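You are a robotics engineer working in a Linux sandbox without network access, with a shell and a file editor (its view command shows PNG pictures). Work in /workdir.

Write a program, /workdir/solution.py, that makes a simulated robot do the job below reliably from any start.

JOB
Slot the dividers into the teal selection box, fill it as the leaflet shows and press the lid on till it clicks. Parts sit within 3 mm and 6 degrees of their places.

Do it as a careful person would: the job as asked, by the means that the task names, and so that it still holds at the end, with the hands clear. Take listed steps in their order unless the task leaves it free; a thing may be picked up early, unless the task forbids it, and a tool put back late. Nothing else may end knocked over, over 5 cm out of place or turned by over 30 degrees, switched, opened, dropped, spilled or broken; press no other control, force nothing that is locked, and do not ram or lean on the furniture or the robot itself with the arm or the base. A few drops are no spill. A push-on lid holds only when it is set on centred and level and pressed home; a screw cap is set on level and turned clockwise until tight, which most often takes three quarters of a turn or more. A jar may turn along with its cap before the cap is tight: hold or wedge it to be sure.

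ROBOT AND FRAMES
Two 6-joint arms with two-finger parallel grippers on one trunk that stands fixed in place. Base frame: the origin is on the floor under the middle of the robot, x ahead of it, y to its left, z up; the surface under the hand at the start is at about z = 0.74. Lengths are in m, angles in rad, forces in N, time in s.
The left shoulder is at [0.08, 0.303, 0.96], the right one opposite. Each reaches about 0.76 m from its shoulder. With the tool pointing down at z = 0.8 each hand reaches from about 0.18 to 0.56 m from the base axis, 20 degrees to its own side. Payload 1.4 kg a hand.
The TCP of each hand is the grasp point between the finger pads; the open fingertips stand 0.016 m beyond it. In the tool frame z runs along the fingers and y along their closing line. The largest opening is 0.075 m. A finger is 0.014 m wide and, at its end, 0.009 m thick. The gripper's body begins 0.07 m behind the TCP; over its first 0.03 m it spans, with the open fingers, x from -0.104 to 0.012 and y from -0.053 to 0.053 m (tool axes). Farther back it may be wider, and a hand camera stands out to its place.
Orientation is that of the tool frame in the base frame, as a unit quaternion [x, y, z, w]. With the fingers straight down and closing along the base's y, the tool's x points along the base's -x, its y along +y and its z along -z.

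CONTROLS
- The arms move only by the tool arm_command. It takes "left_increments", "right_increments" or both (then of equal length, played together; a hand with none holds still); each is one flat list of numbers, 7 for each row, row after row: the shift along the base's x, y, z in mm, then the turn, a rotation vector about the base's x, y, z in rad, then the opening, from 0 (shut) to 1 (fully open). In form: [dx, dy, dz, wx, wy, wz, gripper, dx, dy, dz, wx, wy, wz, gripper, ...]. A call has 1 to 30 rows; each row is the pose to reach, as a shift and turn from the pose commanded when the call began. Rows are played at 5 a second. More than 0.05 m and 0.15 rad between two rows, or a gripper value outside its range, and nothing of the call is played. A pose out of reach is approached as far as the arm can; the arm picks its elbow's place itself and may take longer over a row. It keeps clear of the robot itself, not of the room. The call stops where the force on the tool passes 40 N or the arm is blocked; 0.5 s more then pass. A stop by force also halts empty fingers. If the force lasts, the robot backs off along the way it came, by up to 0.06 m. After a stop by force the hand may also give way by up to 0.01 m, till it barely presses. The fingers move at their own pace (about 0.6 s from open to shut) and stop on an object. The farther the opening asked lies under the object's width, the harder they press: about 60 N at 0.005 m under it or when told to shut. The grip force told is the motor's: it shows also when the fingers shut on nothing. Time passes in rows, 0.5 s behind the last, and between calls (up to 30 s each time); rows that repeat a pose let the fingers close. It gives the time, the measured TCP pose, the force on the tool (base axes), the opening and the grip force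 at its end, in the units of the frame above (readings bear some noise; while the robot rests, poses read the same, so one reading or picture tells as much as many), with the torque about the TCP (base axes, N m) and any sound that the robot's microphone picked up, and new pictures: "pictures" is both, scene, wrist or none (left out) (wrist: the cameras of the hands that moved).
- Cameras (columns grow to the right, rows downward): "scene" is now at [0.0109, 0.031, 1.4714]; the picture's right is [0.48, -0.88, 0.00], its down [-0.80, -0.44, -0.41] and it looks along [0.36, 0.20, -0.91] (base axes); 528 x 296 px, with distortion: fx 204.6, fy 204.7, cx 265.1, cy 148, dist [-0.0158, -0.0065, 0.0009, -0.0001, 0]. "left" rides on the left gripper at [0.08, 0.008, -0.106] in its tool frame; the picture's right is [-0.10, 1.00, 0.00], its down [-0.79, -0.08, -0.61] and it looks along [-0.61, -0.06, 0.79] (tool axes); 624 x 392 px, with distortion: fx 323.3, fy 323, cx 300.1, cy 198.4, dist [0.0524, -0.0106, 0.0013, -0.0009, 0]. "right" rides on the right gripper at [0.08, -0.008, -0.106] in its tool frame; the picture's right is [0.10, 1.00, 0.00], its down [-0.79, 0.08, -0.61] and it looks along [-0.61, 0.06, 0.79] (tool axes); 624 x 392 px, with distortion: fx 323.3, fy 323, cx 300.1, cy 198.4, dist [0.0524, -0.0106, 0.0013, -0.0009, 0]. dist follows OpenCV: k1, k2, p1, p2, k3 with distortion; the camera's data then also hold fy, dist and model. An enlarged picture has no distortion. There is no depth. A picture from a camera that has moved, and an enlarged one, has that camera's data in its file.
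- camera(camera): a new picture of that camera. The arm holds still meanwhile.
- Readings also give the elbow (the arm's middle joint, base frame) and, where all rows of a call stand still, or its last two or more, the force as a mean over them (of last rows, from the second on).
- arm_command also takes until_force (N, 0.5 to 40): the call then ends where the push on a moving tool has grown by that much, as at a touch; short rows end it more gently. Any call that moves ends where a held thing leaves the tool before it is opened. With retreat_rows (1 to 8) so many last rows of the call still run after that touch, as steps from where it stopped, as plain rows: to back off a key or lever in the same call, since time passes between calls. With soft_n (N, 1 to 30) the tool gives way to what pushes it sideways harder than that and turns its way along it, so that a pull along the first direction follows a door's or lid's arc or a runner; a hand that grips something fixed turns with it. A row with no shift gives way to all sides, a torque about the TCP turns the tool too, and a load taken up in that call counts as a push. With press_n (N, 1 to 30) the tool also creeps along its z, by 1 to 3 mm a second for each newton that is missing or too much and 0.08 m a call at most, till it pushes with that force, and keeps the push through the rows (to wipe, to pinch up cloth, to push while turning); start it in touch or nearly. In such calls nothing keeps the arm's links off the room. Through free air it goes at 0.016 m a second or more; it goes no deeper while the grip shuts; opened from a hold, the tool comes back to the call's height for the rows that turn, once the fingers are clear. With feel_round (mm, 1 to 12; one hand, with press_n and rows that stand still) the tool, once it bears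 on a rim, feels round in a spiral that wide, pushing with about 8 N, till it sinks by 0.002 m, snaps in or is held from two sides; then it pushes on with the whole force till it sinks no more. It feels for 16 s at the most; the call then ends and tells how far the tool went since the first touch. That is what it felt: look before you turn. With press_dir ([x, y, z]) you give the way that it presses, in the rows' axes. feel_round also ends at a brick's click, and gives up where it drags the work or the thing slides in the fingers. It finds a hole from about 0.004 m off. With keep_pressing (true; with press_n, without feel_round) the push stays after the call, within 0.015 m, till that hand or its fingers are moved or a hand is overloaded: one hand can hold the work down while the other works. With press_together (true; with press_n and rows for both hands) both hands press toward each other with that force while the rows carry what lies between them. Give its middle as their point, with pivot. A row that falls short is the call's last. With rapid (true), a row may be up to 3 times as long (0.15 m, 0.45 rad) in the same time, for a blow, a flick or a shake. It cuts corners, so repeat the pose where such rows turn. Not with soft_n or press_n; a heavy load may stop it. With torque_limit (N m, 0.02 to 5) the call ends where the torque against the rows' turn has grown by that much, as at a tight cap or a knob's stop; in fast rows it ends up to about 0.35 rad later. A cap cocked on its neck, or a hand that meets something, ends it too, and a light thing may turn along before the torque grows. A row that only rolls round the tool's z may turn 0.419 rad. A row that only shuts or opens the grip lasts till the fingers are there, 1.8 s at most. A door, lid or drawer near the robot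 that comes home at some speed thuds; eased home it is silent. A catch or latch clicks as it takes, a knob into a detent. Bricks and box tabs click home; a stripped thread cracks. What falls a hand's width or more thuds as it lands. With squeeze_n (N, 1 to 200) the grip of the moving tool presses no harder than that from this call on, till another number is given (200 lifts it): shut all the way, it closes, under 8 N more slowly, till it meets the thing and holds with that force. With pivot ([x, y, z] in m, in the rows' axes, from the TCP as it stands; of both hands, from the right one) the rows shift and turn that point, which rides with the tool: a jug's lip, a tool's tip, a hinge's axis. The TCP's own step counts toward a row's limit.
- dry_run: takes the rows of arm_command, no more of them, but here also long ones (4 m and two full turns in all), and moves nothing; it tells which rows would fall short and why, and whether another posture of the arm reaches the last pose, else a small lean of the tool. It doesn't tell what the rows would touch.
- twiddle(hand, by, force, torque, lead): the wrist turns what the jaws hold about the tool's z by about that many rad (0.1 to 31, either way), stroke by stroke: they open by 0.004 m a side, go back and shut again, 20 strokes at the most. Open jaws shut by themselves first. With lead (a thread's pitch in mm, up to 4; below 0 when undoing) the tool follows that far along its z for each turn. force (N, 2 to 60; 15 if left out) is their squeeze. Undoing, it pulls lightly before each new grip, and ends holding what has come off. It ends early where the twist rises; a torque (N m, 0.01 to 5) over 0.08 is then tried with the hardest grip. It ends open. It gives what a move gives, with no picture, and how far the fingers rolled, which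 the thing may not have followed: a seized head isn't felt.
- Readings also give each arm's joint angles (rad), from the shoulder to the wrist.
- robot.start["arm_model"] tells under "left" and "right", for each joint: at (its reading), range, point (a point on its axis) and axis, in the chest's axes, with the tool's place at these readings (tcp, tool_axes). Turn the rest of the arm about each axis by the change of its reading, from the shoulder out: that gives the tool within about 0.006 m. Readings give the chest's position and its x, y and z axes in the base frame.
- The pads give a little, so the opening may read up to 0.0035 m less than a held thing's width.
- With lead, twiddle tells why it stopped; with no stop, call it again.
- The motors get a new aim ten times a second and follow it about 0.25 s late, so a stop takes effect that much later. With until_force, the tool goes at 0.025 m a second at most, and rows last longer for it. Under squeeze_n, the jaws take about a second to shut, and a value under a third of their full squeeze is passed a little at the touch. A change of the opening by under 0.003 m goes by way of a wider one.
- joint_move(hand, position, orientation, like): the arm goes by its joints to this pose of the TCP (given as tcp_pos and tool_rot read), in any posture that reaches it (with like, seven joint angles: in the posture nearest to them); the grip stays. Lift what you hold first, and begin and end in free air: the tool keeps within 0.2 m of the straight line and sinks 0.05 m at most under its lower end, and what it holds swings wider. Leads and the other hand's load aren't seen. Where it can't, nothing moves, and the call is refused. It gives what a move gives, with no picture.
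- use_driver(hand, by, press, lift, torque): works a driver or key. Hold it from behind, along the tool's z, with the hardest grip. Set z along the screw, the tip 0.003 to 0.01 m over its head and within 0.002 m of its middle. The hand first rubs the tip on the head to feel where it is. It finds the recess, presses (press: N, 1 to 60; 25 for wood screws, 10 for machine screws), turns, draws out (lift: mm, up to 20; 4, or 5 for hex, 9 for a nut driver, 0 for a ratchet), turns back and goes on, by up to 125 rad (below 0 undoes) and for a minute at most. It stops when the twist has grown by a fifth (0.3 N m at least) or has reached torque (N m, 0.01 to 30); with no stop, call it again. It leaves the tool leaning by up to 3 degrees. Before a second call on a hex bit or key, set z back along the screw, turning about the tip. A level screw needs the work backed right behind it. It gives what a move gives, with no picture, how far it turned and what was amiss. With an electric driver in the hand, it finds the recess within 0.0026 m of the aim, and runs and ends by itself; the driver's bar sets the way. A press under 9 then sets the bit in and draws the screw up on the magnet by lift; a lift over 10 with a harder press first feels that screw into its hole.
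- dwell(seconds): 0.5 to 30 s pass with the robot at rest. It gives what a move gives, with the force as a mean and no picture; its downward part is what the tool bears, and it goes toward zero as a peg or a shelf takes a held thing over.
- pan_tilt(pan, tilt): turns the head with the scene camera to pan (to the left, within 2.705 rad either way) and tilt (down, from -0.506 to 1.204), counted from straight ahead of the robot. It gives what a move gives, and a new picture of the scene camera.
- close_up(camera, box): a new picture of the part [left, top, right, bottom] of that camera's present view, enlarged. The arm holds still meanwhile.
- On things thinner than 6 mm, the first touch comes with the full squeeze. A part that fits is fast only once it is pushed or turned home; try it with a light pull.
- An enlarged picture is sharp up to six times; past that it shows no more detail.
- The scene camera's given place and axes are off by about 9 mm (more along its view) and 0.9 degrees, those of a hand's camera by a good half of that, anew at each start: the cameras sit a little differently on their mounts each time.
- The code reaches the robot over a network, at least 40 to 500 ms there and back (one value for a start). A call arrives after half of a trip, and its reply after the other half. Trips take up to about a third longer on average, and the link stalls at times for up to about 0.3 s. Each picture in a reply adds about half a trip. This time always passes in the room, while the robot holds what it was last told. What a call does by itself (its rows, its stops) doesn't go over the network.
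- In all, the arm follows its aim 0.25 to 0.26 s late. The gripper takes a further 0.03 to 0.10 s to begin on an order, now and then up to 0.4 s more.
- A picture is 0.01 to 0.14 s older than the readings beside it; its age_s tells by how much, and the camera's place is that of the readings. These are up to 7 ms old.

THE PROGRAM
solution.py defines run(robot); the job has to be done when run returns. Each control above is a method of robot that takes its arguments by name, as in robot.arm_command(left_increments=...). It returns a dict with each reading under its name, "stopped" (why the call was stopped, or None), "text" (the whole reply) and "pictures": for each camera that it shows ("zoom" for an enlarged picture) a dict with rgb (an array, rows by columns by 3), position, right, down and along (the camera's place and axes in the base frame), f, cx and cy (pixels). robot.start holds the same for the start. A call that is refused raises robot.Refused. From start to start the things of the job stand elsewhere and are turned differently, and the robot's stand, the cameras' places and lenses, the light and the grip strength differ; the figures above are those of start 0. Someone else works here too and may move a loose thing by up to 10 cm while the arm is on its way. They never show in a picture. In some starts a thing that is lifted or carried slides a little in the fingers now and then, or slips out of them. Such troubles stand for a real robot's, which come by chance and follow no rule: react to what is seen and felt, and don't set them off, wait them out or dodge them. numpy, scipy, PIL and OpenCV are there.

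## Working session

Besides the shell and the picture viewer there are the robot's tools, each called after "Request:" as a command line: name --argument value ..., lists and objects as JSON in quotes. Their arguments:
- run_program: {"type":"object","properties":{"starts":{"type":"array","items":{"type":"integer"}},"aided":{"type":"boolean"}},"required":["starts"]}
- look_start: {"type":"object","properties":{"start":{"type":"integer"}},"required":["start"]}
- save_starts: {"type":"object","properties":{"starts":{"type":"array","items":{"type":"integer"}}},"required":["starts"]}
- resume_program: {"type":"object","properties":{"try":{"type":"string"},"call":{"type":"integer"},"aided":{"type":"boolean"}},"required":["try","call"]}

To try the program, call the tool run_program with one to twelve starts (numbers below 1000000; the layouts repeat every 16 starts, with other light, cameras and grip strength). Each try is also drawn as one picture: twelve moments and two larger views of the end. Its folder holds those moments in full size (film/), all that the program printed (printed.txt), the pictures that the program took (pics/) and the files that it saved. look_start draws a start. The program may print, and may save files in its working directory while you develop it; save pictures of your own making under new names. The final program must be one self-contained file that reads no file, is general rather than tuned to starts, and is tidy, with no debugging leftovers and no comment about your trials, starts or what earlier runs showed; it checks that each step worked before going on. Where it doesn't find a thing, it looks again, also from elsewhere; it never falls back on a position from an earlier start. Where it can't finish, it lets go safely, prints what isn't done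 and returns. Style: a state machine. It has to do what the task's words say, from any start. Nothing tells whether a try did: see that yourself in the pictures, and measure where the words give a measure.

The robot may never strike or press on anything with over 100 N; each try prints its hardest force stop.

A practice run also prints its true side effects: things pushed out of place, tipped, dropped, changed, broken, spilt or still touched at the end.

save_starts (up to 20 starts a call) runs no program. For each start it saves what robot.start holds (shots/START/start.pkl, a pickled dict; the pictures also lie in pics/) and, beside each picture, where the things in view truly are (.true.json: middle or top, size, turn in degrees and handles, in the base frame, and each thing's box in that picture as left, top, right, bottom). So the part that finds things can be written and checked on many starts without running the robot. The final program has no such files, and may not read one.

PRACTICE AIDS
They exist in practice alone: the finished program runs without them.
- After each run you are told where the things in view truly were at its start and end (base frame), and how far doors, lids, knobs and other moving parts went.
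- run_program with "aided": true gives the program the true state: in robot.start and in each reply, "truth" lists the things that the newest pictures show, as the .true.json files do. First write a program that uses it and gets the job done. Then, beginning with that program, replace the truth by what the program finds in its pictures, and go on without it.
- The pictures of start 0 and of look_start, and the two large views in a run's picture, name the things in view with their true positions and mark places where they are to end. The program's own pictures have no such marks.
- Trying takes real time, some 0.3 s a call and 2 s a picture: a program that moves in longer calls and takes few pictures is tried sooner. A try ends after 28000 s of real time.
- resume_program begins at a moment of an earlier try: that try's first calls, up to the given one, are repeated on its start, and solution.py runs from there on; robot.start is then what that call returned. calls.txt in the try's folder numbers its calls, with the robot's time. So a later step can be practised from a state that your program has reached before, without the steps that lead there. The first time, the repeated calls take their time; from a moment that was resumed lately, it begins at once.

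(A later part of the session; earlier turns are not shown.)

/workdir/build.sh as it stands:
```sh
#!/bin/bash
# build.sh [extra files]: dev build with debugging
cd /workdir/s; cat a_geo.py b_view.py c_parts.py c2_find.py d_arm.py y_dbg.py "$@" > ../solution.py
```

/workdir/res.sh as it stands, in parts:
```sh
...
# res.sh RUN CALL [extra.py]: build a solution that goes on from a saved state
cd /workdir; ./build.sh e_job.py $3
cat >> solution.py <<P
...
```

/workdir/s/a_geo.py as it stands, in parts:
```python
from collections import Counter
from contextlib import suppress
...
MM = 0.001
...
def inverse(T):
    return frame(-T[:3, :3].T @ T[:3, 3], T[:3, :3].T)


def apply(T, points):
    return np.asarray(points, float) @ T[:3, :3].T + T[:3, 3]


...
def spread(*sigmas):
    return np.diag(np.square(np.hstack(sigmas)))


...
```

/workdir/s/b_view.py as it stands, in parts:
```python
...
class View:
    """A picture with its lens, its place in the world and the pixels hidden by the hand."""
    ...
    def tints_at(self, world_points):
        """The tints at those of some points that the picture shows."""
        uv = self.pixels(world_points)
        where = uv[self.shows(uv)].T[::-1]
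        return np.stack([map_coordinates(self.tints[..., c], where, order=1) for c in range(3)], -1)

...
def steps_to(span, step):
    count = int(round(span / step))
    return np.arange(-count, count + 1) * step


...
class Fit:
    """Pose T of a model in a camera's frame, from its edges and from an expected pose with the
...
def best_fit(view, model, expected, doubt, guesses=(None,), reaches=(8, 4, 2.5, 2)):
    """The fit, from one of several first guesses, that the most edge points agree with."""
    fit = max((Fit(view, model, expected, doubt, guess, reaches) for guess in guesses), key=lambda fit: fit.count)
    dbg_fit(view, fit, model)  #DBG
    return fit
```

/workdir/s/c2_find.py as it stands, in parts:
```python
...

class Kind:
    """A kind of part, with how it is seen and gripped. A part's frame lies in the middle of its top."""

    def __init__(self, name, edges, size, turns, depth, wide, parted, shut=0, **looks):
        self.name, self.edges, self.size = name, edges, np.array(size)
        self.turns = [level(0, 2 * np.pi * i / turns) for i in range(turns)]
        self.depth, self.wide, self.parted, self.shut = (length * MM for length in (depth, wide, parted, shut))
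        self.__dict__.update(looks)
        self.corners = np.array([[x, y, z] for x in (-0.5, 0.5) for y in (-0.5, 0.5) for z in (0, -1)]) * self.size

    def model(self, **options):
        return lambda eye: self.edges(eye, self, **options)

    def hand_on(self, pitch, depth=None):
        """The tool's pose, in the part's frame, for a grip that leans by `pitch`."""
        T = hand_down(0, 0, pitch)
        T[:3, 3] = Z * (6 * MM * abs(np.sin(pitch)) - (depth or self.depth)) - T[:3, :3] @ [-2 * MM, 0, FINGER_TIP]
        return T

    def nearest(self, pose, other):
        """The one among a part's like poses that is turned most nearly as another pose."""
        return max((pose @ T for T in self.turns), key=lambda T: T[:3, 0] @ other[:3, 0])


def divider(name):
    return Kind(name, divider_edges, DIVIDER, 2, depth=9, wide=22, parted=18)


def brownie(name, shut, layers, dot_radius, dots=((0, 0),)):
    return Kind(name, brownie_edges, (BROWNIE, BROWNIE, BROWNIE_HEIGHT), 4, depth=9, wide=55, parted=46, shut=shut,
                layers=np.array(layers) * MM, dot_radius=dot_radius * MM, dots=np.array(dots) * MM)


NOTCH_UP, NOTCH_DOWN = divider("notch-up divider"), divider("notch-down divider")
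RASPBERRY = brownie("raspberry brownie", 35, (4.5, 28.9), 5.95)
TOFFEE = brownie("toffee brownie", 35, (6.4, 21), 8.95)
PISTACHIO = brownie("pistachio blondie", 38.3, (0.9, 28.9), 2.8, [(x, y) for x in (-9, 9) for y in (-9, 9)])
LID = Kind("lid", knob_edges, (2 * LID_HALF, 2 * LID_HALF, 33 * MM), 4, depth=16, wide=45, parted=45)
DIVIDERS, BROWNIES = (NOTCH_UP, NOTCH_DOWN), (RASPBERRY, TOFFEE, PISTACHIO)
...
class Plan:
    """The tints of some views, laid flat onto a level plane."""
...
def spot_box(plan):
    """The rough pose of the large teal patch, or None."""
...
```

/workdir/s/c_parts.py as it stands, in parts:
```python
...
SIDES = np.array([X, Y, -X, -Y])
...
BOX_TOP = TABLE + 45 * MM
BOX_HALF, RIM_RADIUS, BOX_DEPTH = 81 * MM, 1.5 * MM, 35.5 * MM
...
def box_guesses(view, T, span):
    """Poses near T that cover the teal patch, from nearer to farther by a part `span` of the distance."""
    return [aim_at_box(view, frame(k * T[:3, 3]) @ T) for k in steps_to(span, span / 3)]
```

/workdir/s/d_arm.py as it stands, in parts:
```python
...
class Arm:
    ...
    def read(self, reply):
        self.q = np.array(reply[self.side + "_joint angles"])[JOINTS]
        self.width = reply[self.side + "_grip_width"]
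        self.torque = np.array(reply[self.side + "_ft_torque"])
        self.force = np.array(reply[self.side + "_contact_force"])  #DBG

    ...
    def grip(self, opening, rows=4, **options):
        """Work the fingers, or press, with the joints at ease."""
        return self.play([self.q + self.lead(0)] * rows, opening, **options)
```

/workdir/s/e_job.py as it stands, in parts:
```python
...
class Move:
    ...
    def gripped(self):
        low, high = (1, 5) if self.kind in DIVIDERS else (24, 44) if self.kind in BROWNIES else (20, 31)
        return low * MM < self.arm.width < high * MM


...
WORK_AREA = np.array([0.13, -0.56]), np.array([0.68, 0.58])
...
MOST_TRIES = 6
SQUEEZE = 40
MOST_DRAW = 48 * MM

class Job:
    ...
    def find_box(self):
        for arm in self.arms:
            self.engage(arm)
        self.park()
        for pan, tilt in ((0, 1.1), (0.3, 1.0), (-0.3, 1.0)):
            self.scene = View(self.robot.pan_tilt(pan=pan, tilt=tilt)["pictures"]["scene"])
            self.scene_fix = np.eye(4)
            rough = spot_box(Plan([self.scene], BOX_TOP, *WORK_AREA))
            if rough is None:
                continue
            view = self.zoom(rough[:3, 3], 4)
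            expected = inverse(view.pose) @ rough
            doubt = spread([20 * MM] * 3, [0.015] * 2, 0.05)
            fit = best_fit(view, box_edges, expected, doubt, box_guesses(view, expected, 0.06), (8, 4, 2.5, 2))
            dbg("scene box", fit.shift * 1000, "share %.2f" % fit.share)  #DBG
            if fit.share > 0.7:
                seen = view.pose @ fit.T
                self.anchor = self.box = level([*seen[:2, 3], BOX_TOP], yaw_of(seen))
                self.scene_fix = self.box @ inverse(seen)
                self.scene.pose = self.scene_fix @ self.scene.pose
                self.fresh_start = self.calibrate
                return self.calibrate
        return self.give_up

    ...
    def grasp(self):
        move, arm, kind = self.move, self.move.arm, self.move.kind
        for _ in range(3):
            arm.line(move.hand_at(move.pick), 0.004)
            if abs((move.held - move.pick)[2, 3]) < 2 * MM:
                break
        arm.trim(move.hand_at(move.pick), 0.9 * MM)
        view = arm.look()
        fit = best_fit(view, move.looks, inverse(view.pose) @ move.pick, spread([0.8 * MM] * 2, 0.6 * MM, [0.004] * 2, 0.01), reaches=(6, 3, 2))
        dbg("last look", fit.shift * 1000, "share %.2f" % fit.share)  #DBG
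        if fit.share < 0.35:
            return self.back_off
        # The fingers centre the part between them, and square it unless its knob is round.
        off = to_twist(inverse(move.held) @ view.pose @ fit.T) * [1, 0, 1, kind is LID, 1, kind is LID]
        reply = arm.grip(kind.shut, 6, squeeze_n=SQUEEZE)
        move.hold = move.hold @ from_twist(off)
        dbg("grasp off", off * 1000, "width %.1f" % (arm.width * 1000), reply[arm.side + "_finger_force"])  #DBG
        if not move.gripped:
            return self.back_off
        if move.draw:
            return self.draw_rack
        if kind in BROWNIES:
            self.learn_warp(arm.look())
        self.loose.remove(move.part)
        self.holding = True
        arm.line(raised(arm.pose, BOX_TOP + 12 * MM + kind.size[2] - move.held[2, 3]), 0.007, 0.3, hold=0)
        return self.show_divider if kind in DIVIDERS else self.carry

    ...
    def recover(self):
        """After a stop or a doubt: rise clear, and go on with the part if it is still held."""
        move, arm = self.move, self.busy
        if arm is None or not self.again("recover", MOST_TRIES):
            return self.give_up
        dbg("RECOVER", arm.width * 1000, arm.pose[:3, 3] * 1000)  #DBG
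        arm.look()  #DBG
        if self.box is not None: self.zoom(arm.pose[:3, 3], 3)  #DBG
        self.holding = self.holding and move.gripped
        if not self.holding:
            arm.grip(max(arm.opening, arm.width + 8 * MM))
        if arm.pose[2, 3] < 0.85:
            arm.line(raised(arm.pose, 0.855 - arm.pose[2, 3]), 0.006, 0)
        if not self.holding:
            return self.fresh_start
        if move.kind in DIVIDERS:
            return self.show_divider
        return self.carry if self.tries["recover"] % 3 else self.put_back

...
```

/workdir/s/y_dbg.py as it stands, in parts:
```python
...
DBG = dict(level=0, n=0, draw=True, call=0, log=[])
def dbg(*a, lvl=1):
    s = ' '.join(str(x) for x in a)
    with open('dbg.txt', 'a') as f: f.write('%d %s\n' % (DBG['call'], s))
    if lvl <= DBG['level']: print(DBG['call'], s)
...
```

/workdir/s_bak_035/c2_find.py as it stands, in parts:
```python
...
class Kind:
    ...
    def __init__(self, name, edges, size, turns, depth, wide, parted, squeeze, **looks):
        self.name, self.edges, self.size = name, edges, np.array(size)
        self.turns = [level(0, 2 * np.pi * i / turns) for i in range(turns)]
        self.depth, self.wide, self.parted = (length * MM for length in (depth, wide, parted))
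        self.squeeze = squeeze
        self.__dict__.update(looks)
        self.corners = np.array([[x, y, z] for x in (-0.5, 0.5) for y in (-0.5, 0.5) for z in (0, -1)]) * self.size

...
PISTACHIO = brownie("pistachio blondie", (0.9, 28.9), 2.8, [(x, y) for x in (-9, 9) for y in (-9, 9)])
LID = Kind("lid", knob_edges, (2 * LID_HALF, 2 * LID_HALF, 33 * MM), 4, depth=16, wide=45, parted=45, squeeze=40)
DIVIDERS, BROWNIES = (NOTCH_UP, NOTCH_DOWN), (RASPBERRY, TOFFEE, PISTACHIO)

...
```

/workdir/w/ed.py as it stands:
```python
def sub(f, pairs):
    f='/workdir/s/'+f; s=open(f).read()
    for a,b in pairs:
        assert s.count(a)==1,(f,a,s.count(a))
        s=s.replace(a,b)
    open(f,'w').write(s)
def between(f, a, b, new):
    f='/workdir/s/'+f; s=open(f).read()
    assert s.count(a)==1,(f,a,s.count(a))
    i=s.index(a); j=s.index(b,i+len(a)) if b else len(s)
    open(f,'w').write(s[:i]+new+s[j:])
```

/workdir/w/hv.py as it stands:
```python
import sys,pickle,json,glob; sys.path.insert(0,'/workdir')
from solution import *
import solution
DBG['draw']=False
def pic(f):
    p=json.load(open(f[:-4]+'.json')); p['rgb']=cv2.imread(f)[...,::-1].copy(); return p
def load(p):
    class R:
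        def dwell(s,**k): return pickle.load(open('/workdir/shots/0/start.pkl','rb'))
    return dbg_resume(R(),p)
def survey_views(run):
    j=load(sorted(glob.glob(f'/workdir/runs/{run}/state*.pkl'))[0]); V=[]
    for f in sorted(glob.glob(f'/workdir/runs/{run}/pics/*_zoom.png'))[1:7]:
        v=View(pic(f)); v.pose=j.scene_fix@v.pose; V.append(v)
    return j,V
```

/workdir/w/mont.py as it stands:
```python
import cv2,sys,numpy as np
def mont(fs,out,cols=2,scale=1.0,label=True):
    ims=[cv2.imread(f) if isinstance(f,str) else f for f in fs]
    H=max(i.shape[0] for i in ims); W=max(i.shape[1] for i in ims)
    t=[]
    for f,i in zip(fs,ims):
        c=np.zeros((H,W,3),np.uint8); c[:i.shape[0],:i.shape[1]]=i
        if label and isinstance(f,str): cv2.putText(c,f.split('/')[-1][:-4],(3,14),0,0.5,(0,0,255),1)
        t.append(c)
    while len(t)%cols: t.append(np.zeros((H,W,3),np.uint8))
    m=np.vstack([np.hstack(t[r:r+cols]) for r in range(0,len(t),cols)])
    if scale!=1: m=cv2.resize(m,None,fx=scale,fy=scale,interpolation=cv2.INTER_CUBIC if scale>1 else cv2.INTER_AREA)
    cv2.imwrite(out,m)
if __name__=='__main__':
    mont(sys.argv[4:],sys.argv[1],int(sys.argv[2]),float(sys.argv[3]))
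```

```bash
cd /workdir && python3 - <<'E'
import sys; sys.path.insert(0,'w')
from ed import *
sub('c2_find.py',[
("def __init__(self, name, edges, size, turns, depth, wide, parted, shut=0, **looks):","def __init__(self, name, edges, size, turns, depth, wide, parted, grip, **looks):"),
("""        self.depth, self.wide, self.parted, self.shut = (length * MM for length in (depth, wide, parted, shut))
""","""        self.depth, self.wide, self.parted = (length * MM for length in (depth, wide, parted))
        self.grip = grip
"""),
("depth=9, wide=22, parted=18)","depth=9, wide=22, parted=18, grip=Grip(40, 0, 1 * MM, 5 * MM))"),
("def brownie(name, shut, layers, dot_radius, dots=((0, 0),)):","def brownie(name, grip, layers, dot_radius, dots=((0, 0),)):"),
("parted=46, shut=shut,","parted=46, grip=grip,"),
('brownie("raspberry brownie", 35, (','brownie("raspberry brownie", FUDGY, ('),
('brownie("toffee brownie", 35, (','brownie("toffee brownie", FUDGY, ('),
('brownie("pistachio blondie", 38.3, (','brownie("pistachio blondie", CAKEY, ('),
("wide=45, parted=45)","wide=45, parted=45,\n           grip=Grip(40, 0, 20 * MM, 31 * MM))"),
("NOTCH_UP, NOTCH_DOWN = divider","FUDGY, CAKEY = Grip(1.3, 32.5 * MM, 24 * MM, 38.4 * MM), Grip(1.5, 0, 24 * MM, 39.8 * MM)\nNOTCH_UP, NOTCH_DOWN = divider"),
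("class Kind:\n",'''# The squeeze, the opening that the fingers may not pass, and the least and most opening of a sound hold.
Grip = namedtuple("Grip", "squeeze stop least most")


class Kind:
'''),
])
sub('a_geo.py',[("from collections import Counter","from collections import Counter, namedtuple")])
sub('d_arm.py',[("""        self.torque = np.array""","""        self.pinch = reply[self.side + "_finger_force"]
        self.torque = np.array"""),
])
open('s/d_arm.py','a').write('''    def clasp(self, grip):
        """Close the fingers, and wait till they rest on what is between them."""
        for attempt in range(7):
            before = self.width
            with suppress(Halted):
                self.grip(grip.stop, 3, squeeze_n=grip.squeeze + 0.15 * max(0, attempt - 1))
                dbg("clasp %.1f/%.1f" % (self.width * 1000, self.pinch), lvl=2)  #DBG
                if abs(self.width - before) < 0.4 * MM and self.width < grip.most:
                    return

    def holds(self, grip):
        return grip.least < self.width < grip.most + 3 * MM and (self.width > grip.stop + 1.5 * MM or self.pinch > 1.5)


''')
s=open('s/d_arm.py').read().replace("**options)\n\n\n    def clasp","**options)\n\n    def clasp"); open('s/d_arm.py','w').write(s)
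sub('e_job.py',[("reply = arm.grip(kind.shut, 6, squeeze_n=SQUEEZE)","arm.clasp(kind.grip)"),
("SQUEEZE = 40\n",""),
(""", reply[arm.side + "_finger_force"])  #DBG""",", arm.pinch)  #DBG"),
("""        low, high = (1, 5) if self.kind in DIVIDERS else (24, 44) if self.kind in BROWNIES else (20, 31)
        return low * MM < self.arm.width < high * MM
""","""        return self.arm.holds(self.kind.grip)
"""),
("""        if not self.holding:
            return self.fresh_start
""","""        self.holding = self.holding and move.gripped
        if not self.holding:
            return self.fresh_start
"""),
])
E
tail -25 s/d_arm.py; ./build.sh e_job.py
cat > w/scene.py <<'E'
import sys; sys.path.insert(0,'/workdir/w')
from hv import *
import os
for d in sorted(glob.glob('/workdir/runs/0[234]*')):
    z=sorted(glob.glob(d+'/pics/*_zoom.png')); s=sorted(glob.glob(d+'/pics/*_scene.png'))
    if not z or len(s)<2 or not z[0].endswith('007_zoom.png'): continue
    scene=View(pic(s[1])); rough=spot_box(Plan([scene],BOX_TOP,*WORK_AREA))
    view=View(pic(z[0])); expected=inverse(view.pose)@rough
    doubt = spread([20 * MM] * 3, [0.015] * 2, 0.05)
    fits=[Fit(view,box_edges,expected,doubt,g,(8,4,2.5,2)) for g in box_guesses(view,expected,0.06)]
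    a=max(fits,key=lambda f:f.count); b=max(fits,key=lambda f:f.count*f.share)
    if a is not b and np.abs(a.shift-b.shift)[:3].max()>0.002 or b.share<0.86: print(os.path.basename(d),[(f.count,round(f.share,2),int(f.shift[2]*1000)) for f in fits])
E
python3 w/scene.py
```

```text
            if not within * (1 + attempt / 5) < np.linalg.norm(miss * [1, 1, 0.07]) < most:
                break
            step = np.r_[0, 0, 0, np.linalg.solve(J[np.ix_([0, 1, 5], [3, 4, 5])], miss)]
            sense = np.where(np.abs(step) > 0.0015, np.sign(step), self.sense)
            step = (step - self.errors[12:18] * (sense - self.sense)) * (np.abs(step) > 0.0015)
            self.follow([self.q + np.sign(step) * np.maximum(0.85 * np.abs(step), 0.002)], 0.7, hold=2)

    def grip(self, opening, rows=4, **options):
        """Work the fingers, or press, with the joints at ease."""
        return self.play([self.q + self.lead(0)] * rows, opening, **options)

    def clasp(self, grip):
        """Close the fingers, and wait till they rest on what is between them."""
        for attempt in range(7):
            before = self.width
            with suppress(Halted):
                self.grip(grip.stop, 3, squeeze_n=grip.squeeze + 0.15 * max(0, attempt - 1))
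                dbg("clasp %.1f/%.1f" % (self.width * 1000, self.pinch), lvl=2)  #DBG
                if abs(self.width - before) < 0.4 * MM and self.width < grip.most:
                    return

    def holds(self, grip):
        return grip.least < self.width < grip.most + 3 * MM and (self.width > grip.stop + 1.5 * MM or self.pinch > 1.5)


029_start37 [(141, 0.85, 12), (141, 0.85, 11), (141, 0.85, 11), (141, 0.85, 11), (141, 0.85, 11), (141, 0.85, 11), (141, 0.85, 11)]
032_start48 [(59, 0.35, 2), (172, 0.84, 2), (172, 0.84, 2), (172, 0.84, 2), (172, 0.84, 2), (172, 0.84, 2), (172, 0.84, 3)]
033_start48 [(156, 0.76, 36), (141, 0.69, 20), (175, 0.86, 2), (175, 0.86, 2), (175, 0.86, 2), (175, 0.86, 2), (175, 0.86, 2)]
035_start53 [(146, 0.87, 42), (150, 0.74, 32), (140, 0.84, -11), (140, 0.84, -11), (140, 0.84, -11), (140, 0.84, -11), (140, 0.84, -11)]
```

```bash
cd /workdir && python3 - <<'E'
import sys; sys.path.insert(0,'w')
from ed import *
s=open('s/c_parts.py').read()
s=s.rstrip('\n')+'''


def teal_share(view, T):
    """The part of the box's rim, at the pose T in the camera's frame, that the picture shows as teal."""
    rim = np.concatenate([normal * (BOX_HALF - RIM_RADIUS) + steps_to(72 * MM, 4 * MM)[:, None] * np.cross(Z, normal) for normal in SIDES])
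    return np.sum(view.tints_at(apply(view.pose @ T, rim))[:, 0] < -0.1) / len(rim)


'''
open('s/c_parts.py','w').write(s)
sub('e_job.py',[("""            fit = best_fit(view, box_edges, expected, doubt, box_guesses(view, expected, 0.06), (8, 4, 2.5, 2))
""","""            fits = [best_fit(view, box_edges, expected, doubt, [guess]) for guess in box_guesses(view, expected, 0.06)]
            fit = max(fits, key=lambda fit: fit.count * teal_share(view, fit.T) ** 4)
"""),("if fit.share > 0.7:\n                seen = view","if fit.share > 0.7 and teal_share(view, fit.T) > 0.9:\n                seen = view")])
s=open('w/scene.py').read()
s=s[:s.index("    a=max")]+'''    t=[teal_share(view,f.T) for f in fits]; b=np.argmax([f.count*x**4 for f,x in zip(fits,t)])
    if min(t)<0.95: print(os.path.basename(d),b,sorted({(f.count,round(f.share,2),int(f.shift[2]*1000),round(x,2)) for f,x in zip(fits,t)}))
    if t[b]<0.98: print('   LOW', d, t[b])
'''
open('w/scene.py','w').write(s)
E
./build.sh e_job.py; python3 w/scene.py | cut -c1-200
```

```text
023_start1 2 [(137, 0.59, 39, np.float64(0.62)), (201, 0.88, -2, np.float64(1.0))]
024_start13 1 [(132, 0.65, 55, np.float64(0.65)), (203, 1.0, 8, np.float64(1.0))]
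025_start16 2 [(129, 0.63, 37, np.float64(0.49)), (133, 0.79, 32, np.float64(0.49)), (161, 0.96, 0, np.float64(1.0)), (198, 0.97, 1, np.float64(1.0))]
025_start19 3 [(100, 0.43, 41, np.float64(0.35)), (121, 0.52, 7, np.float64(0.46)), (139, 0.6, 14, np.float64(0.49)), (201, 0.87, -27, np.float64(1.0))]
025_start23 1 [(140, 0.69, 52, np.float64(0.49)), (203, 1.0, 4, np.float64(1.0))]
028_start16 2 [(120, 0.71, 36, np.float64(0.49)), (197, 0.97, 0, np.float64(1.0)), (198, 0.97, 0, np.float64(1.0))]
028_start19 4 [(95, 0.41, 40, np.float64(0.36)), (125, 0.54, 7, np.float64(0.47)), (130, 0.56, 0, np.float64(0.75)), (203, 0.88, -27, np.float64(1.0))]
028_start23 1 [(151, 0.74, 52, np.float64(0.49)), (203, 1.0, 4, np.float64(1.0))]
029_start32 1 [(161, 0.79, 41, np.float64(0.49)), (177, 0.87, 7, np.float64(1.0))]
029_start34 2 [(137, 0.59, 13, np.float64(0.75)), (141, 0.61, 33, np.float64(0.49)), (203, 0.88, -5, np.float64(1.0))]
029_start35 1 [(160, 0.69, 46, np.float64(0.49)), (202, 0.88, 9, np.float64(1.0))]
029_start36 3 [(124, 0.75, 34, np.float64(0.59)), (137, 0.67, 46, np.float64(0.49)), (202, 1.0, -8, np.float64(1.0))]
029_start38 2 [(113, 0.56, 34, np.float64(0.61)), (130, 0.64, 55, np.float64(0.49)), (203, 1.0, -6, np.float64(1.0))]
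030_start40 2 [(133, 0.57, 25, np.float64(0.49)), (203, 0.88, -7, np.float64(1.0))]
030_start41 1 [(128, 0.56, 31, np.float64(0.5)), (201, 0.88, 6, np.float64(1.0))]
030_start42 1 [(150, 0.66, 21, np.float64(0.75)), (223, 0.97, 1, np.float64(1.0))]
030_start43 1 [(123, 0.54, 38, np.float64(0.5)), (202, 1.0, 4, np.float64(1.0))]
030_start44 2 [(143, 0.62, 36, np.float64(0.49)), (143, 0.62, 37, np.float64(0.49)), (205, 0.9, -5, np.float64(1.0))]
030_start45 1 [(132, 0.65, 52, np.float64(0.62)), (203, 1.0, 4, np.float64(1.0))]
030_start46 1 [(120, 0.59, 54, np.float64(0.49)), (203, 1.0, -5, np.float64(1.0))]
030_start47 1 [(120, 0.72, 50, np.float64(0.57)), (188, 0.93, 3, np.float64(1.0))]
032_start40 2 [(135, 0.58, 18, np.float64(0.75)), (137, 0.59, 25, np.float64(0.49)), (203, 0.88, -7, np.float64(1.0))]
032_start41 1 [(127, 0.56, 29, np.float64(0.5)), (201, 0.88, 6, np.float64(1.0))]
032_start42 1 [(150, 0.66, 20, np.float64(0.5)), (221, 0.97, 1, np.float64(1.0))]
032_start43 1 [(122, 0.54, 38, np.float64(0.5)), (203, 1.0, 4, np.float64(1.0))]
032_start46 1 [(117, 0.58, 56, np.float64(0.48)), (203, 1.0, -4, np.float64(1.0))]
032_start47 1 [(139, 0.84, 58, np.float64(0.47)), (189, 0.93, 3, np.float64(1.0))]
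032_start48 1 [(59, 0.35, 2, np.float64(0.63)), (172, 0.84, 2, np.float64(1.0)), (172, 0.84, 3, np.float64(1.0))]
033_start40 2 [(133, 0.57, 25, np.float64(0.49)), (203, 0.88, -7, np.float64(1.0))]
033_start41 1 [(127, 0.56, 29, np.float64(0.5)), (201, 0.88, 6, np.float64(1.0))]
033_start42 1 [(152, 0.66, 21, np.float64(0.75)), (223, 0.97, 1, np.float64(1.0))]
033_start47 1 [(121, 0.73, 49, np.float64(0.57)), (190, 0.94, 3, np.float64(1.0))]
033_start48 2 [(141, 0.69, 20, np.float64(0.75)), (156, 0.76, 36, np.float64(0.49)), (175, 0.86, 2, np.float64(1.0))]
034_start41 1 [(132, 0.58, 31, np.float64(0.5)), (201, 0.88, 6, np.float64(1.0))]
034_start46 2 [(123, 0.61, 56, np.float64(0.48)), (143, 0.7, 46, np.float64(0.49)), (203, 1.0, -4, np.float64(1.0))]
034_start47 2 [(134, 0.66, 17, np.float64(0.75)), (189, 0.93, 3, np.float64(1.0)), (190, 0.94, 3, np.float64(1.0))]
034_start48 1 [(160, 0.78, 35, np.float64(0.49)), (176, 0.86, 2, np.float64(1.0))]
035_start49 2 [(123, 0.54, 14, np.float64(0.5)), (129, 0.56, 18, np.float64(0.74)), (200, 0.87, -7, np.float64(1.0))]
035_start50 2 [(132, 0.58, 17, np.float64(0.5)), (139, 0.6, 23, np.float64(0.57)), (199, 0.87, -11, np.float64(1.0)), (200, 0.87, -11, np.float64(1.0))]
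035_start51 2 [(128, 0.55, 37, np.float64(0.49)), (131, 0.57, 24, np.float64(0.74)), (203, 0.88, -1, np.float64(1.0))]
035_start53 2 [(140, 0.84, -11, np.float64(1.0)), (146, 0.87, 42, np.float64(0.47)), (150, 0.74, 32, np.float64(0.63))]
035_start54 2 [(128, 0.63, 49, np.float64(0.48)), (203, 1.0, -11, np.float64(1.0))]
035_start55 1 [(145, 0.71, 49, np.float64(0.49)), (203, 1.0, 0, np.float64(1.0))]
035_start57 2 [(118, 0.51, 27, np.float64(0.67)), (130, 0.57, 21, np.float64(0.74)), (202, 0.88, -6, np.float64(1.0))]
037_start50 2 [(138, 0.6, 23, np.float64(0.53)), (200, 0.87, -11, np.float64(1.0))]
037_start54 2 [(127, 0.63, 49, np.float64(0.48)), (203, 1.0, -11, np.float64(1.0))]
039_start49 2 [(122, 0.53, 58, np.float64(0.47)), (128, 0.56, 18, np.float64(0.75)), (201, 0.88, -7, np.float64(1.0))]
039_start50 2 [(132, 0.58, 17, np.float64(0.5)), (140, 0.61, 23, np.float64(0.57)), (199, 0.87, -11, np.float64(1.0))]
039_start55 1 [(137, 0.67, 49, np.float64(0.49)), (201, 0.99, 0, np.float64(1.0))]
040_start55 1 [(141, 0.69, 49, np.float64(0.49)), (202, 1.0, 0, np.float64(1.0))]
040_start71 1 [(114, 0.56, 57, np.float64(0.44)), (204, 1.0, 1, np.float64(1.0))]
041_start103 2 [(138, 0.68, 43, np.float64(0.48)), (201, 0.99, -5, np.float64(1.0))]
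041_start55 1 [(136, 0.67, 49, np.float64(0.49)), (197, 0.97, 0, np.float64(1.0))]
041_start71 1 [(140, 0.69, 31, np.float64(0.52)), (204, 1.0, 1, np.float64(1.0))]
042_start103 2 [(139, 0.68, 43, np.float64(0.48)), (202, 1.0, -5, np.float64(1.0))]
042_start55 1 [(145, 0.71, 49, np.float64(0.49)), (203, 1.0, 0, np.float64(1.0))]
042_start71 1 [(119, 0.58, 56, np.float64(0.46)), (204, 1.0, 1, np.float64(1.0))]
```

```bash
cd /workdir && for s in 52 54 57 55; do echo "#### $s"; grep -v "confirm\|notch \[\|found\| follow \| trim \|^[0-9]* -- " runs/035_start$s/dbg.txt | awk '/== 13/{p=1} p' | grep -v " box \| aim \| miss \|head box" | tr -s ' ' | cut -c1-100 | head -52; done
```

```text
#### 52
460 == 13 lid right [ 557.3 -159.3 772.8] yaw -6>90 pitch 0.4
462 square lid 0.0 deg, 3.6
471 last look [ 0.3 -2.2 0.4 -0.7 -0.5 -0. ] share 0.97
472 grasp off [ 0.7 -0. 0.7 -9.1 -15.8 1.5] width 25.8 36.7
474 held [-0. 0.1 0.2 0.1 -1.8 0. ] share 1.00 n 22 w 25.8
474 square lid -0.5 deg, 6.7
477 held [-0.4 -0.2 -0.2 -0.2 0.9 -0. ] share 0.82 n 18 w 25.8
477 align [-3.1 3.3 -2. -5.5 3.2 6.7]
485 held [ 0.1 -0.1 -0.1 -0.2 0.1 -0. ] share 0.86 n 18 w 25.8
485 align [-3.8 4.8 -8.8 6.2 10.5 2.3]
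493 held [ 0.1 -0.1 0.1 -0.2 -1.4 -0. ] share 0.86 n 18 w 25.7
493 align [-2.6 2. -3.8 7.4 10.1 -0.3]
501 held [-0. -0.1 0. -0.1 -1.1 -0. ] share 0.86 n 18 w 25.7
501 align [-2.9 1.2 -4. 9.5 5.3 -1.6]
509 held [ 0. -0.1 -0.1 -0.1 0.4 -0. ] share 1.00 n 21 w 25.7
509 align [-3.4 -0.4 -3. 18.2 -6.4 -3.2]
515 held [ 0. -0. -0.1 -0.1 0.2 -0. ] share 1.00 n 21 w 25.7
515 align [ -0.2 1.4 -1.5 16.6 -11.9 0.6]
517 held [-0.1 0.1 -0.1 0.1 1. 0. ] share 0.86 n 18 w 25.7
517 lid near [ 0.2 3.4 8.8 12.3 -11.6 3.1]
525 pressed [ 8.7 -0.7 0.6 -25.6 -42.6 10.1] False
529 held [0.4 0.1 0. 0.1 1.6 0. ] share 0.57 n 12 w 26.2
529 align [ 3.8 0.6 -6.1 -8. -13.1 11.5]
535 held [ 0. 0.1 -0.2 0.1 2.6 0. ] share 0.55 n 12 w 26.2
535 align [ 0.3 -1.5 -0.1 -21.7 18.8 -1. ]
541 held [ 0.3 0.2 -0.1 0.2 2.4 0. ] share 0.95 n 21 w 26.2
541 align [-1.1 0.1 -0.9 -8.5 13.2 -1.4]
543 held [ 0.2 0.1 -0.1 0.2 2.2 0. ] share 0.91 n 20 w 26.2
543 lid near [ 1.5 0.6 13.4 -1.7 -2.9 3.4]
548 pressed [ 4.1 -1.1 2.7 -3.9 -23.8 3.4] False
550 PUT BACK
555 == 13 lid right [ 560.5 -160.3 773.9] yaw -6>90 pitch 0.4
558 square lid -2.1 deg, 3.0
565 last look [ 0.6 0.5 0.5 0.1 -0.2 0. ] share 0.19
565 BACK OFF
567 == 13 lid right [ 559.1 -155.8 773.7] yaw -8>90 pitch 0.4
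570 square lid 0.5 deg, 3.5
577 last look [-0.4 0.6 0.1 0.1 -0.4 -0. ] share 0.97
578 grasp off [-0.5 -0. 0.6 -1.6 5. -2. ] width 26.0 36.4
580 held [-0.2 0.1 0.2 0.1 -1.9 0. ] share 1.00 n 22 w 26.0
580 square lid 0.5 deg, 8.2
583 held [-0.2 0. 0.1 0.1 -1.4 0. ] share 1.00 n 22 w 26.0
583 align [-1.9 0.9 -1.4 3.3 8.5 2.2]
585 held [-0.2 0. 0.1 0. -1. -0. ] share 1.00 n 22 w 26.0
585 align [-0.1 -0.1 -1.1 -0.9 0.3 -0.7]
587 held [ 0. 0. -0. 0. -0.4 -0. ] share 1.00 n 22 w 26.0
587 lid near [-1.3 0.7 5.8 -1.2 1.4 1.2]
590 ! None ['heard: snap']
590 pressed [-0.2 -0.1 -4.1 0.1 -3.7 2.9] True
596 placed lid [0. 0.] world [ 0.1 -1.1] -0.0 deg share 1.00
599 placed lid [0. 0.] world [-0.5 -0.3] 0.0 deg share 1.00
#### 54
509 == 13 lid right [ 514.6 -363.2 773.1] yaw 90>90 pitch 0.0
511 square lid -0.5 deg, 7.1
519 last look [-0.7 -0.2 -0.5 -0. 0.1 0. ] share 1.00
520 grasp off [-0.1 -0. 0.5 -0.2 7.4 -0. ] width 26.0 35.7
522 held [-0.4 0.1 -0.2 0.2 0. 0. ] share 1.00 n 20 w 26.1
522 square lid 6.2 deg, 1.9
525 held [ 0. 0.1 0. 0.1 -0. -0. ] share 1.00 n 20 w 26.1
525 align [-0.1 -0.3 -4. 3.1 -3.8 -0.5]
527 held [-0. 0. 0. 0. -0. -0.] share 1.00 n 20 w 26.1
527 lid near [ 0.7 -1.1 7.7 -0.8 -6. -1.4]
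530 pressed [ 0.9 -0.5 6. 0.6 -2.7 -1.4] False
534 held [ 0. 0. 0.1 0. 0.1 -0. ] share 1.00 n 20 w 26.1
534 align [ 1.2 -1.4 0.2 -0.3 -4.8 -2.4]
538 held [-0. 0. 0.1 -0. 0.1 -0. ] share 0.95 n 19 w 26.1
538 align [ 0.7 1.3 0.5 11. -5.5 0.8]
541 held [-0. -0. -0. -0. -0.1 -0. ] share 1.00 n 20 w 26.1
541 align [-0.3 0.3 0.8 6.4 1.2 0. ]
543 held [-0. -0. -0. -0. -0.1 0. ] share 1.00 n 20 w 26.1
543 lid near [ 0.6 -0.4 8.5 -1.3 -1.1 1. ]
546 pressed [ 1. -0.3 5.7 1.4 -1.7 0. ] False
548 PUT BACK
553 == 13 lid right [ 512.2 -364.8 771.6] yaw 89>90 pitch 0.0
556 square lid -6.2 deg, 18.7
563 last look [ 2. -1.5 0.7 -0.3 -0.7 -0. ] share 1.00
564 grasp off [ 2.7 -0. -1.6 -7. -20.5 1.2] width 25.7 36.5
566 held [-0.1 0.2 -0.1 0.3 -0.4 0. ] share 1.00 n 21 w 25.7
566 square lid 0.5 deg, 4.2
569 held [-0. 0. 0. 0.1 -0.1 0. ] share 1.00 n 21 w 25.7
569 align [-0.2 1.8 -5.2 10.9 3.9 -1.6]
572 held [-0. 0. 0. 0. -0. -0.] share 1.00 n 21 w 25.7
572 align [-0.1 1. -5.1 6.3 5.4 -2. ]
574 held [ 0. 0. 0. 0. -0. -0.] share 1.00 n 21 w 25.7
574 lid near [ 1.9 -2.7 9.5 -7.6 -6.2 3.3]
580 ! None ['heard: snap']
580 pressed [ 1. -1.3 -3.6 -2.2 3.5 -0.1] True
586 placed lid [0. 0.] world [ 0.4 -0.6] 0.0 deg share 1.00
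589 placed lid [0. 0.] world [-0.5 0.2] 0.0 deg share 1.00
#### 57
440 == 13 lid right [ 524.7 -283.6 772.9] yaw -109>88 pitch 0.0
442 square lid 0.5 deg, 6.1
446 last look [-0.2 -0.4 -0.2 -0.2 -0.1 0. ] share 1.00
447 grasp off [-0.7 -0. -1.3 -0.3 -1.9 1.5] width 25.9 34.3
449 held [-2.7 -0. -0.3 0. 4.1 0. ] share 0.27 n 6 w 25.9
449 RECOVER 25.9 [ 522.4 -282.4 823.1]
453 held [-2.6 0. -0.3 0. 4.1 0. ] share 0.23 n 5 w 25.9
453 RECOVER 25.9 [ 519.6 -282.2 848.6]
457 held [-2.7 0. -0.3 0. 4.1 -0. ] share 0.23 n 5 w 25.9
457 RECOVER 25.9 [ 517.4 -282. 851.5]
459 PUT BACK
464 == 13 lid right [ 525. -282.6 771.4] yaw -109>88 pitch 0.0
467 square lid 0.0 deg, 6.5
471 last look [-0.3 -0.2 -0.2 -0. 0. 0. ] share 1.00
472 grasp off [ 0.2 -0. -0.5 -2.7 -0.9 -0.6] width 26.2 35.1
474 held [ 0.1 0.1 -0. 0.1 -0.5 -0. ] share 1.00 n 21 w 26.2
474 square lid 0.5 deg, 3.0
478 held [ 0.1 0.1 -0. 0.1 -0.2 0. ] share 1.00 n 21 w 26.2
478 align [-2.9 0.9 -7.8 10.3 10.6 0.9]
482 held [-0. 0. 0. 0. -0. -0.] share 1.00 n 21 w 26.2
482 align [-0.2 0.1 -3.3 4.5 4.7 1.9]
484 held [-0. 0. 0. 0. -0. -0.] share 1.00 n 21 w 26.2
484 lid near [ 0.6 -0.7 10.5 -3.2 -0.5 1.3]
488 ! None ['heard: snap']
488 pressed [ 0.3 0.1 -3.2 -4.2 -4.3 1.3] True
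494 placed lid [0. 0.] world [ 0. -0.5] 0.0 deg share 0.97
497 placed lid [0. 0.] world [-0.5 0. ] 0.0 deg share 1.00
#### 55
411 == 13 lid right [ 486.3 -388.6 773.1] yaw 77>91 pitch 0.0
413 square lid 0.0 deg, 5.8
418 last look [ 2.2 -0.6 0.5 -0.1 -0.8 -0. ] share 0.34
418 BACK OFF
420 == 13 lid right [ 482. -392.2 770.9] yaw 77>91 pitch 0.0
423 square lid 0.0 deg, 6.3
427 last look [ 0.2 -0.5 -0. -0. -0.1 -0. ] share 0.44
428 grasp off [ 0.3 -0. 0.4 -1.4 -1.7 -1. ] width 25.9 36.6
430 held [ 0.1 0.1 0. 0.1 -0.2 0. ] share 0.52 n 11 w 25.9
430 square lid -0.5 deg, 5.2
433 held [-0.2 0. -0.1 0.1 -0.2 0. ] share 0.76 n 16 w 26.0
433 align [ 0.2 0.9 -3. 4.9 -3.4 -2.1]
437 held [ 0.1 0.1 -0.1 0.1 -0.9 0. ] share 0.81 n 17 w 26.0
437 align [ 0.6 0.4 -3.3 6.8 -11.5 3.2]
439 held [ 0.1 0. -0.1 0. -0.8 0. ] share 0.90 n 19 w 26.0
439 lid near [ 0.2 0.6 7.8 4.9 -0.8 4.2]
442 ! None ['heard: snap']
442 pressed [ 1.6 -1. -2.2 0.2 -4.5 0.2] True
448 placed lid [0. 0.] world [ 0.6 -1. ] -0.0 deg share 1.00
451 placed lid [0. 0.] world [-0.8 -0.1] 0.0 deg share 1.00
```

```bash
cd /workdir && awk '$1>=475 && $1<=526' runs/035_start52/dbg.txt | grep -v "held\|^[0-9]* -- " | tr -s ' ' | sed 's/leads.*\], \[/ L+[/' | cut -c1-110 | head -75
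```

```text
475 follow right [ -0.1 -22. 21.9 -18.4 -10.7 2.6]  L+[14, 9, 41, 25, 15, 10]]
476 follow right [ 5.1 -19.3 45.5 -24.9 3.3 -4.1]  L+[10, 21, 41, 25, 13, 10]]
477 box right [-1.2 0.4 -0.7 -0.3 2.2 1.6] share 0.72 n 60 s 0.9
477 align [-3.1 3.3 -2. -5.5 3.2 6.7]
478 follow right [-4.4 -4. 27.9 -8.2 -3.3 2.1]  L+[10, 23, 41, 30, 13, 8]]
478 trim [ 5.5 3.1 -1.4]
479 follow right [ 0. -1. 9. 9.2 -3.8 -1.7]  L+[10, 23, 41, 30, 16, 8]]
479 trim [ 4.6 3.6 -2.8]
480 follow right [ 0. 0. 0. 20.2 -4.7 2. ]  L+[10, 23, 41, 30, 19, 8]]
480 trim [ 4.7 3.6 -0.9]
481 follow right [ 0. 0. 0. 18.2 -4.7 0. ]  L+[10, 23, 41, 30, 22, 8]]
481 trim [ 4.3 3.2 -0.9]
482 follow right [ 0. -2. 3. 14.5 -3.7 0. ]  L+[10, 23, 41, 30, 25, 8]]
482 trim [ 4. 3.1 -0.7]
483 follow right [ 0. 0. 2. 16.3 -3.9 0. ]  L+[10, 23, 41, 30, 28, 8]]
483 trim [ 4.2 3.4 -0.7]
484 follow right [ 0. 0. 0. 18.6 -3.9 0. ]  L+[10, 23, 41, 30, 30, 8]]
485 box right [ 0.7 0.7 1.4 2.5 -2.4 -1.8] share 0.81 n 67 s 2.0
485 align [-3.8 4.8 -8.8 6.2 10.5 2.3]
486 follow right [-1.1 5.2 -2.4 15.9 -5.4 -2.3]  L+[10, 20, 41, 20, 30, 8]]
486 trim [ 2.5 2.8 -1.7]
487 follow right [ 0. -1. 1. 9.5 2. -0.4]  L+[10, 20, 41, 20, 30, 9]]
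487 trim [ 1.8 2.5 -0.3]
488 follow right [0. 0. 6. 8.8 0. 0. ]  L+[10, 20, 41, 20, 30, 9]]
488 trim [ 3. 3.2 -0.7]
489 follow right [ 2. 0. 1. 12.5 3. 0. ]  L+[10, 20, 41, 20, 30, 9]]
489 trim [ 3. 2.6 -2. ]
490 follow right [ 0. 0. 0. 12.1 0. 0. ]  L+[10, 20, 41, 20, 30, 9]]
490 trim [ 2.4 2.5 -1.4]
491 follow right [ 0. -2. 2. 10.4 -2. 0. ]  L+[10, 20, 41, 20, 30, 9]]
491 trim [ 2.6 2.1 -2. ]
492 follow right [ 0. 0. 0. 11.8 -0.3 0. ]  L+[10, 20, 41, 20, 30, 9]]
493 box right [-0.3 0.4 0.5 1.1 -0.2 1.1] share 0.87 n 71 s 0.9
493 align [-2.6 2. -3.8 7.4 10.1 -0.3]
494 follow right [ 0.1 2.5 6.8 3.1 -3.5 -0.2]  L+[10, 20, 41, 20, 30, 9]]
494 trim [ 2.7 2.1 -1. ]
495 follow right [-2. 0. 2. 9.9 3.2 0. ]  L+[10, 20, 41, 20, 28, 9]]
495 trim [1.3 3.5 2.6]
496 follow right [ 0. 0. 2. 10.2 3. 0. ]  L+[10, 20, 41, 20, 28, 9]]
496 trim [1.9 3.1 1.5]
497 follow right [ 0. 0. 0. 12.7 1.9 0. ]  L+[10, 20, 41, 20, 28, 9]]
497 trim [2.2 2.9 0.9]
498 follow right [ 0. 0. 0. 12.7 2.2 0. ]  L+[10, 20, 41, 20, 28, 9]]
498 trim [2.2 2.9 0.9]
499 follow right [ 0. 0. 0. 12.7 0.2 0. ]  L+[10, 20, 41, 20, 28, 9]]
499 trim [2.4 2.7 0.4]
500 follow right [ 0. 0. 2. 11.7 2. 0. ]  L+[10, 20, 41, 20, 28, 9]]
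501 box right [-1.4 -0.3 -1.5 -1.8 3.5 1.1] share 0.84 n 69 s 2.8
501 align [-2.9 1.2 -4. 9.5 5.3 -1.6]
502 follow right [ 0.8 0.2 3.9 0.5 6.3 -0.9]  L+[10, 20, 41, 20, 24, 9]]
502 trim [-2.1 3.2 6.3]
503 follow right [-2. 2. 1. 2.4 13.9 0. ]  L+[10, 20, 41, 20, 24, 9]]
503 trim [-2. 3.6 7.1]
504 follow right [-2. 0. 0. 4.7 15.2 -2. ]  L+[10, 20, 41, 20, 24, 9]]
504 trim [-2.3 3.7 5.9]
505 follow right [-3. 0. 2. 3.6 11.2 0. ]  L+[10, 20, 41, 20, 24, 9]]
505 trim [-1.9 3.9 6.2]
506 follow right [ 0. 0. 0. 5.8 18.5 0. ]  L+[10, 20, 41, 20, 24, 9]]
506 trim [-1.6 3.7 5.7]
507 follow right [ 0. 0. 0. 5.8 18.9 0. ]  L+[10, 20, 41, 20, 24, 9]]
507 trim [-1.6 3.7 5.7]
508 follow right [ 0. 0. 0. 5.8 16.9 0. ]  L+[10, 20, 41, 20, 24, 9]]
509 box right [ 0.8 0.1 0.5 1.8 -1.2 -1.8] share 0.73 n 61 s 1.3
509 align [-3.4 -0.4 -3. 18.2 -6.4 -3.2]
510 follow right [-4.3 -0.1 -2.8 0.6 20.3 2.7]  L+[13, 20, 41, 19, 12, 7]]
510 trim [-4.7 3. 12.3]
511 follow right [ -2. 2. 2. -1.6 -13.9 1.6]  L+[13, 20, 41, 21, 12, 7]]
511 trim [ 0.6 -0. 2.3]
512 follow right [ 0. 0. 1. -4. 7.2 2.7]  L+[13, 20, 41, 21, 7, 7]]
512 trim [-0.9 0.5 4.6]
513 follow right [ 0. -2. 4. -1. 3.5 2.5]  L+[13, 20, 41, 21, 7, 7]]
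513 trim [-0.2 0.8 4.1]
514 follow right [ 0. 0. 2. -2. -2.9 0.6]  L+[13, 20, 41, 21, 7, 7]]
514 trim [0.6 0.1 0.4]
515 box right [ 1. 0.2 0.4 2. -1.7 -1.9] share 0.72 n 58 s 1.7
```

```bash
cd /workdir && python3 w/mont.py /tmp/a.png 3 0.42 $(ls runs/035_start52/fit485* | tail -1) $(ls runs/035_start52/fit517* | tail -1) $(ls runs/035_start52/fit565* | tail -1) $(ls runs/035_start57/fit449* | tail -1) $(ls runs/035_start55/fit418* | tail -1) $(ls runs/035_start54/fit522* | tail -1)
```

```text
(no output)
```

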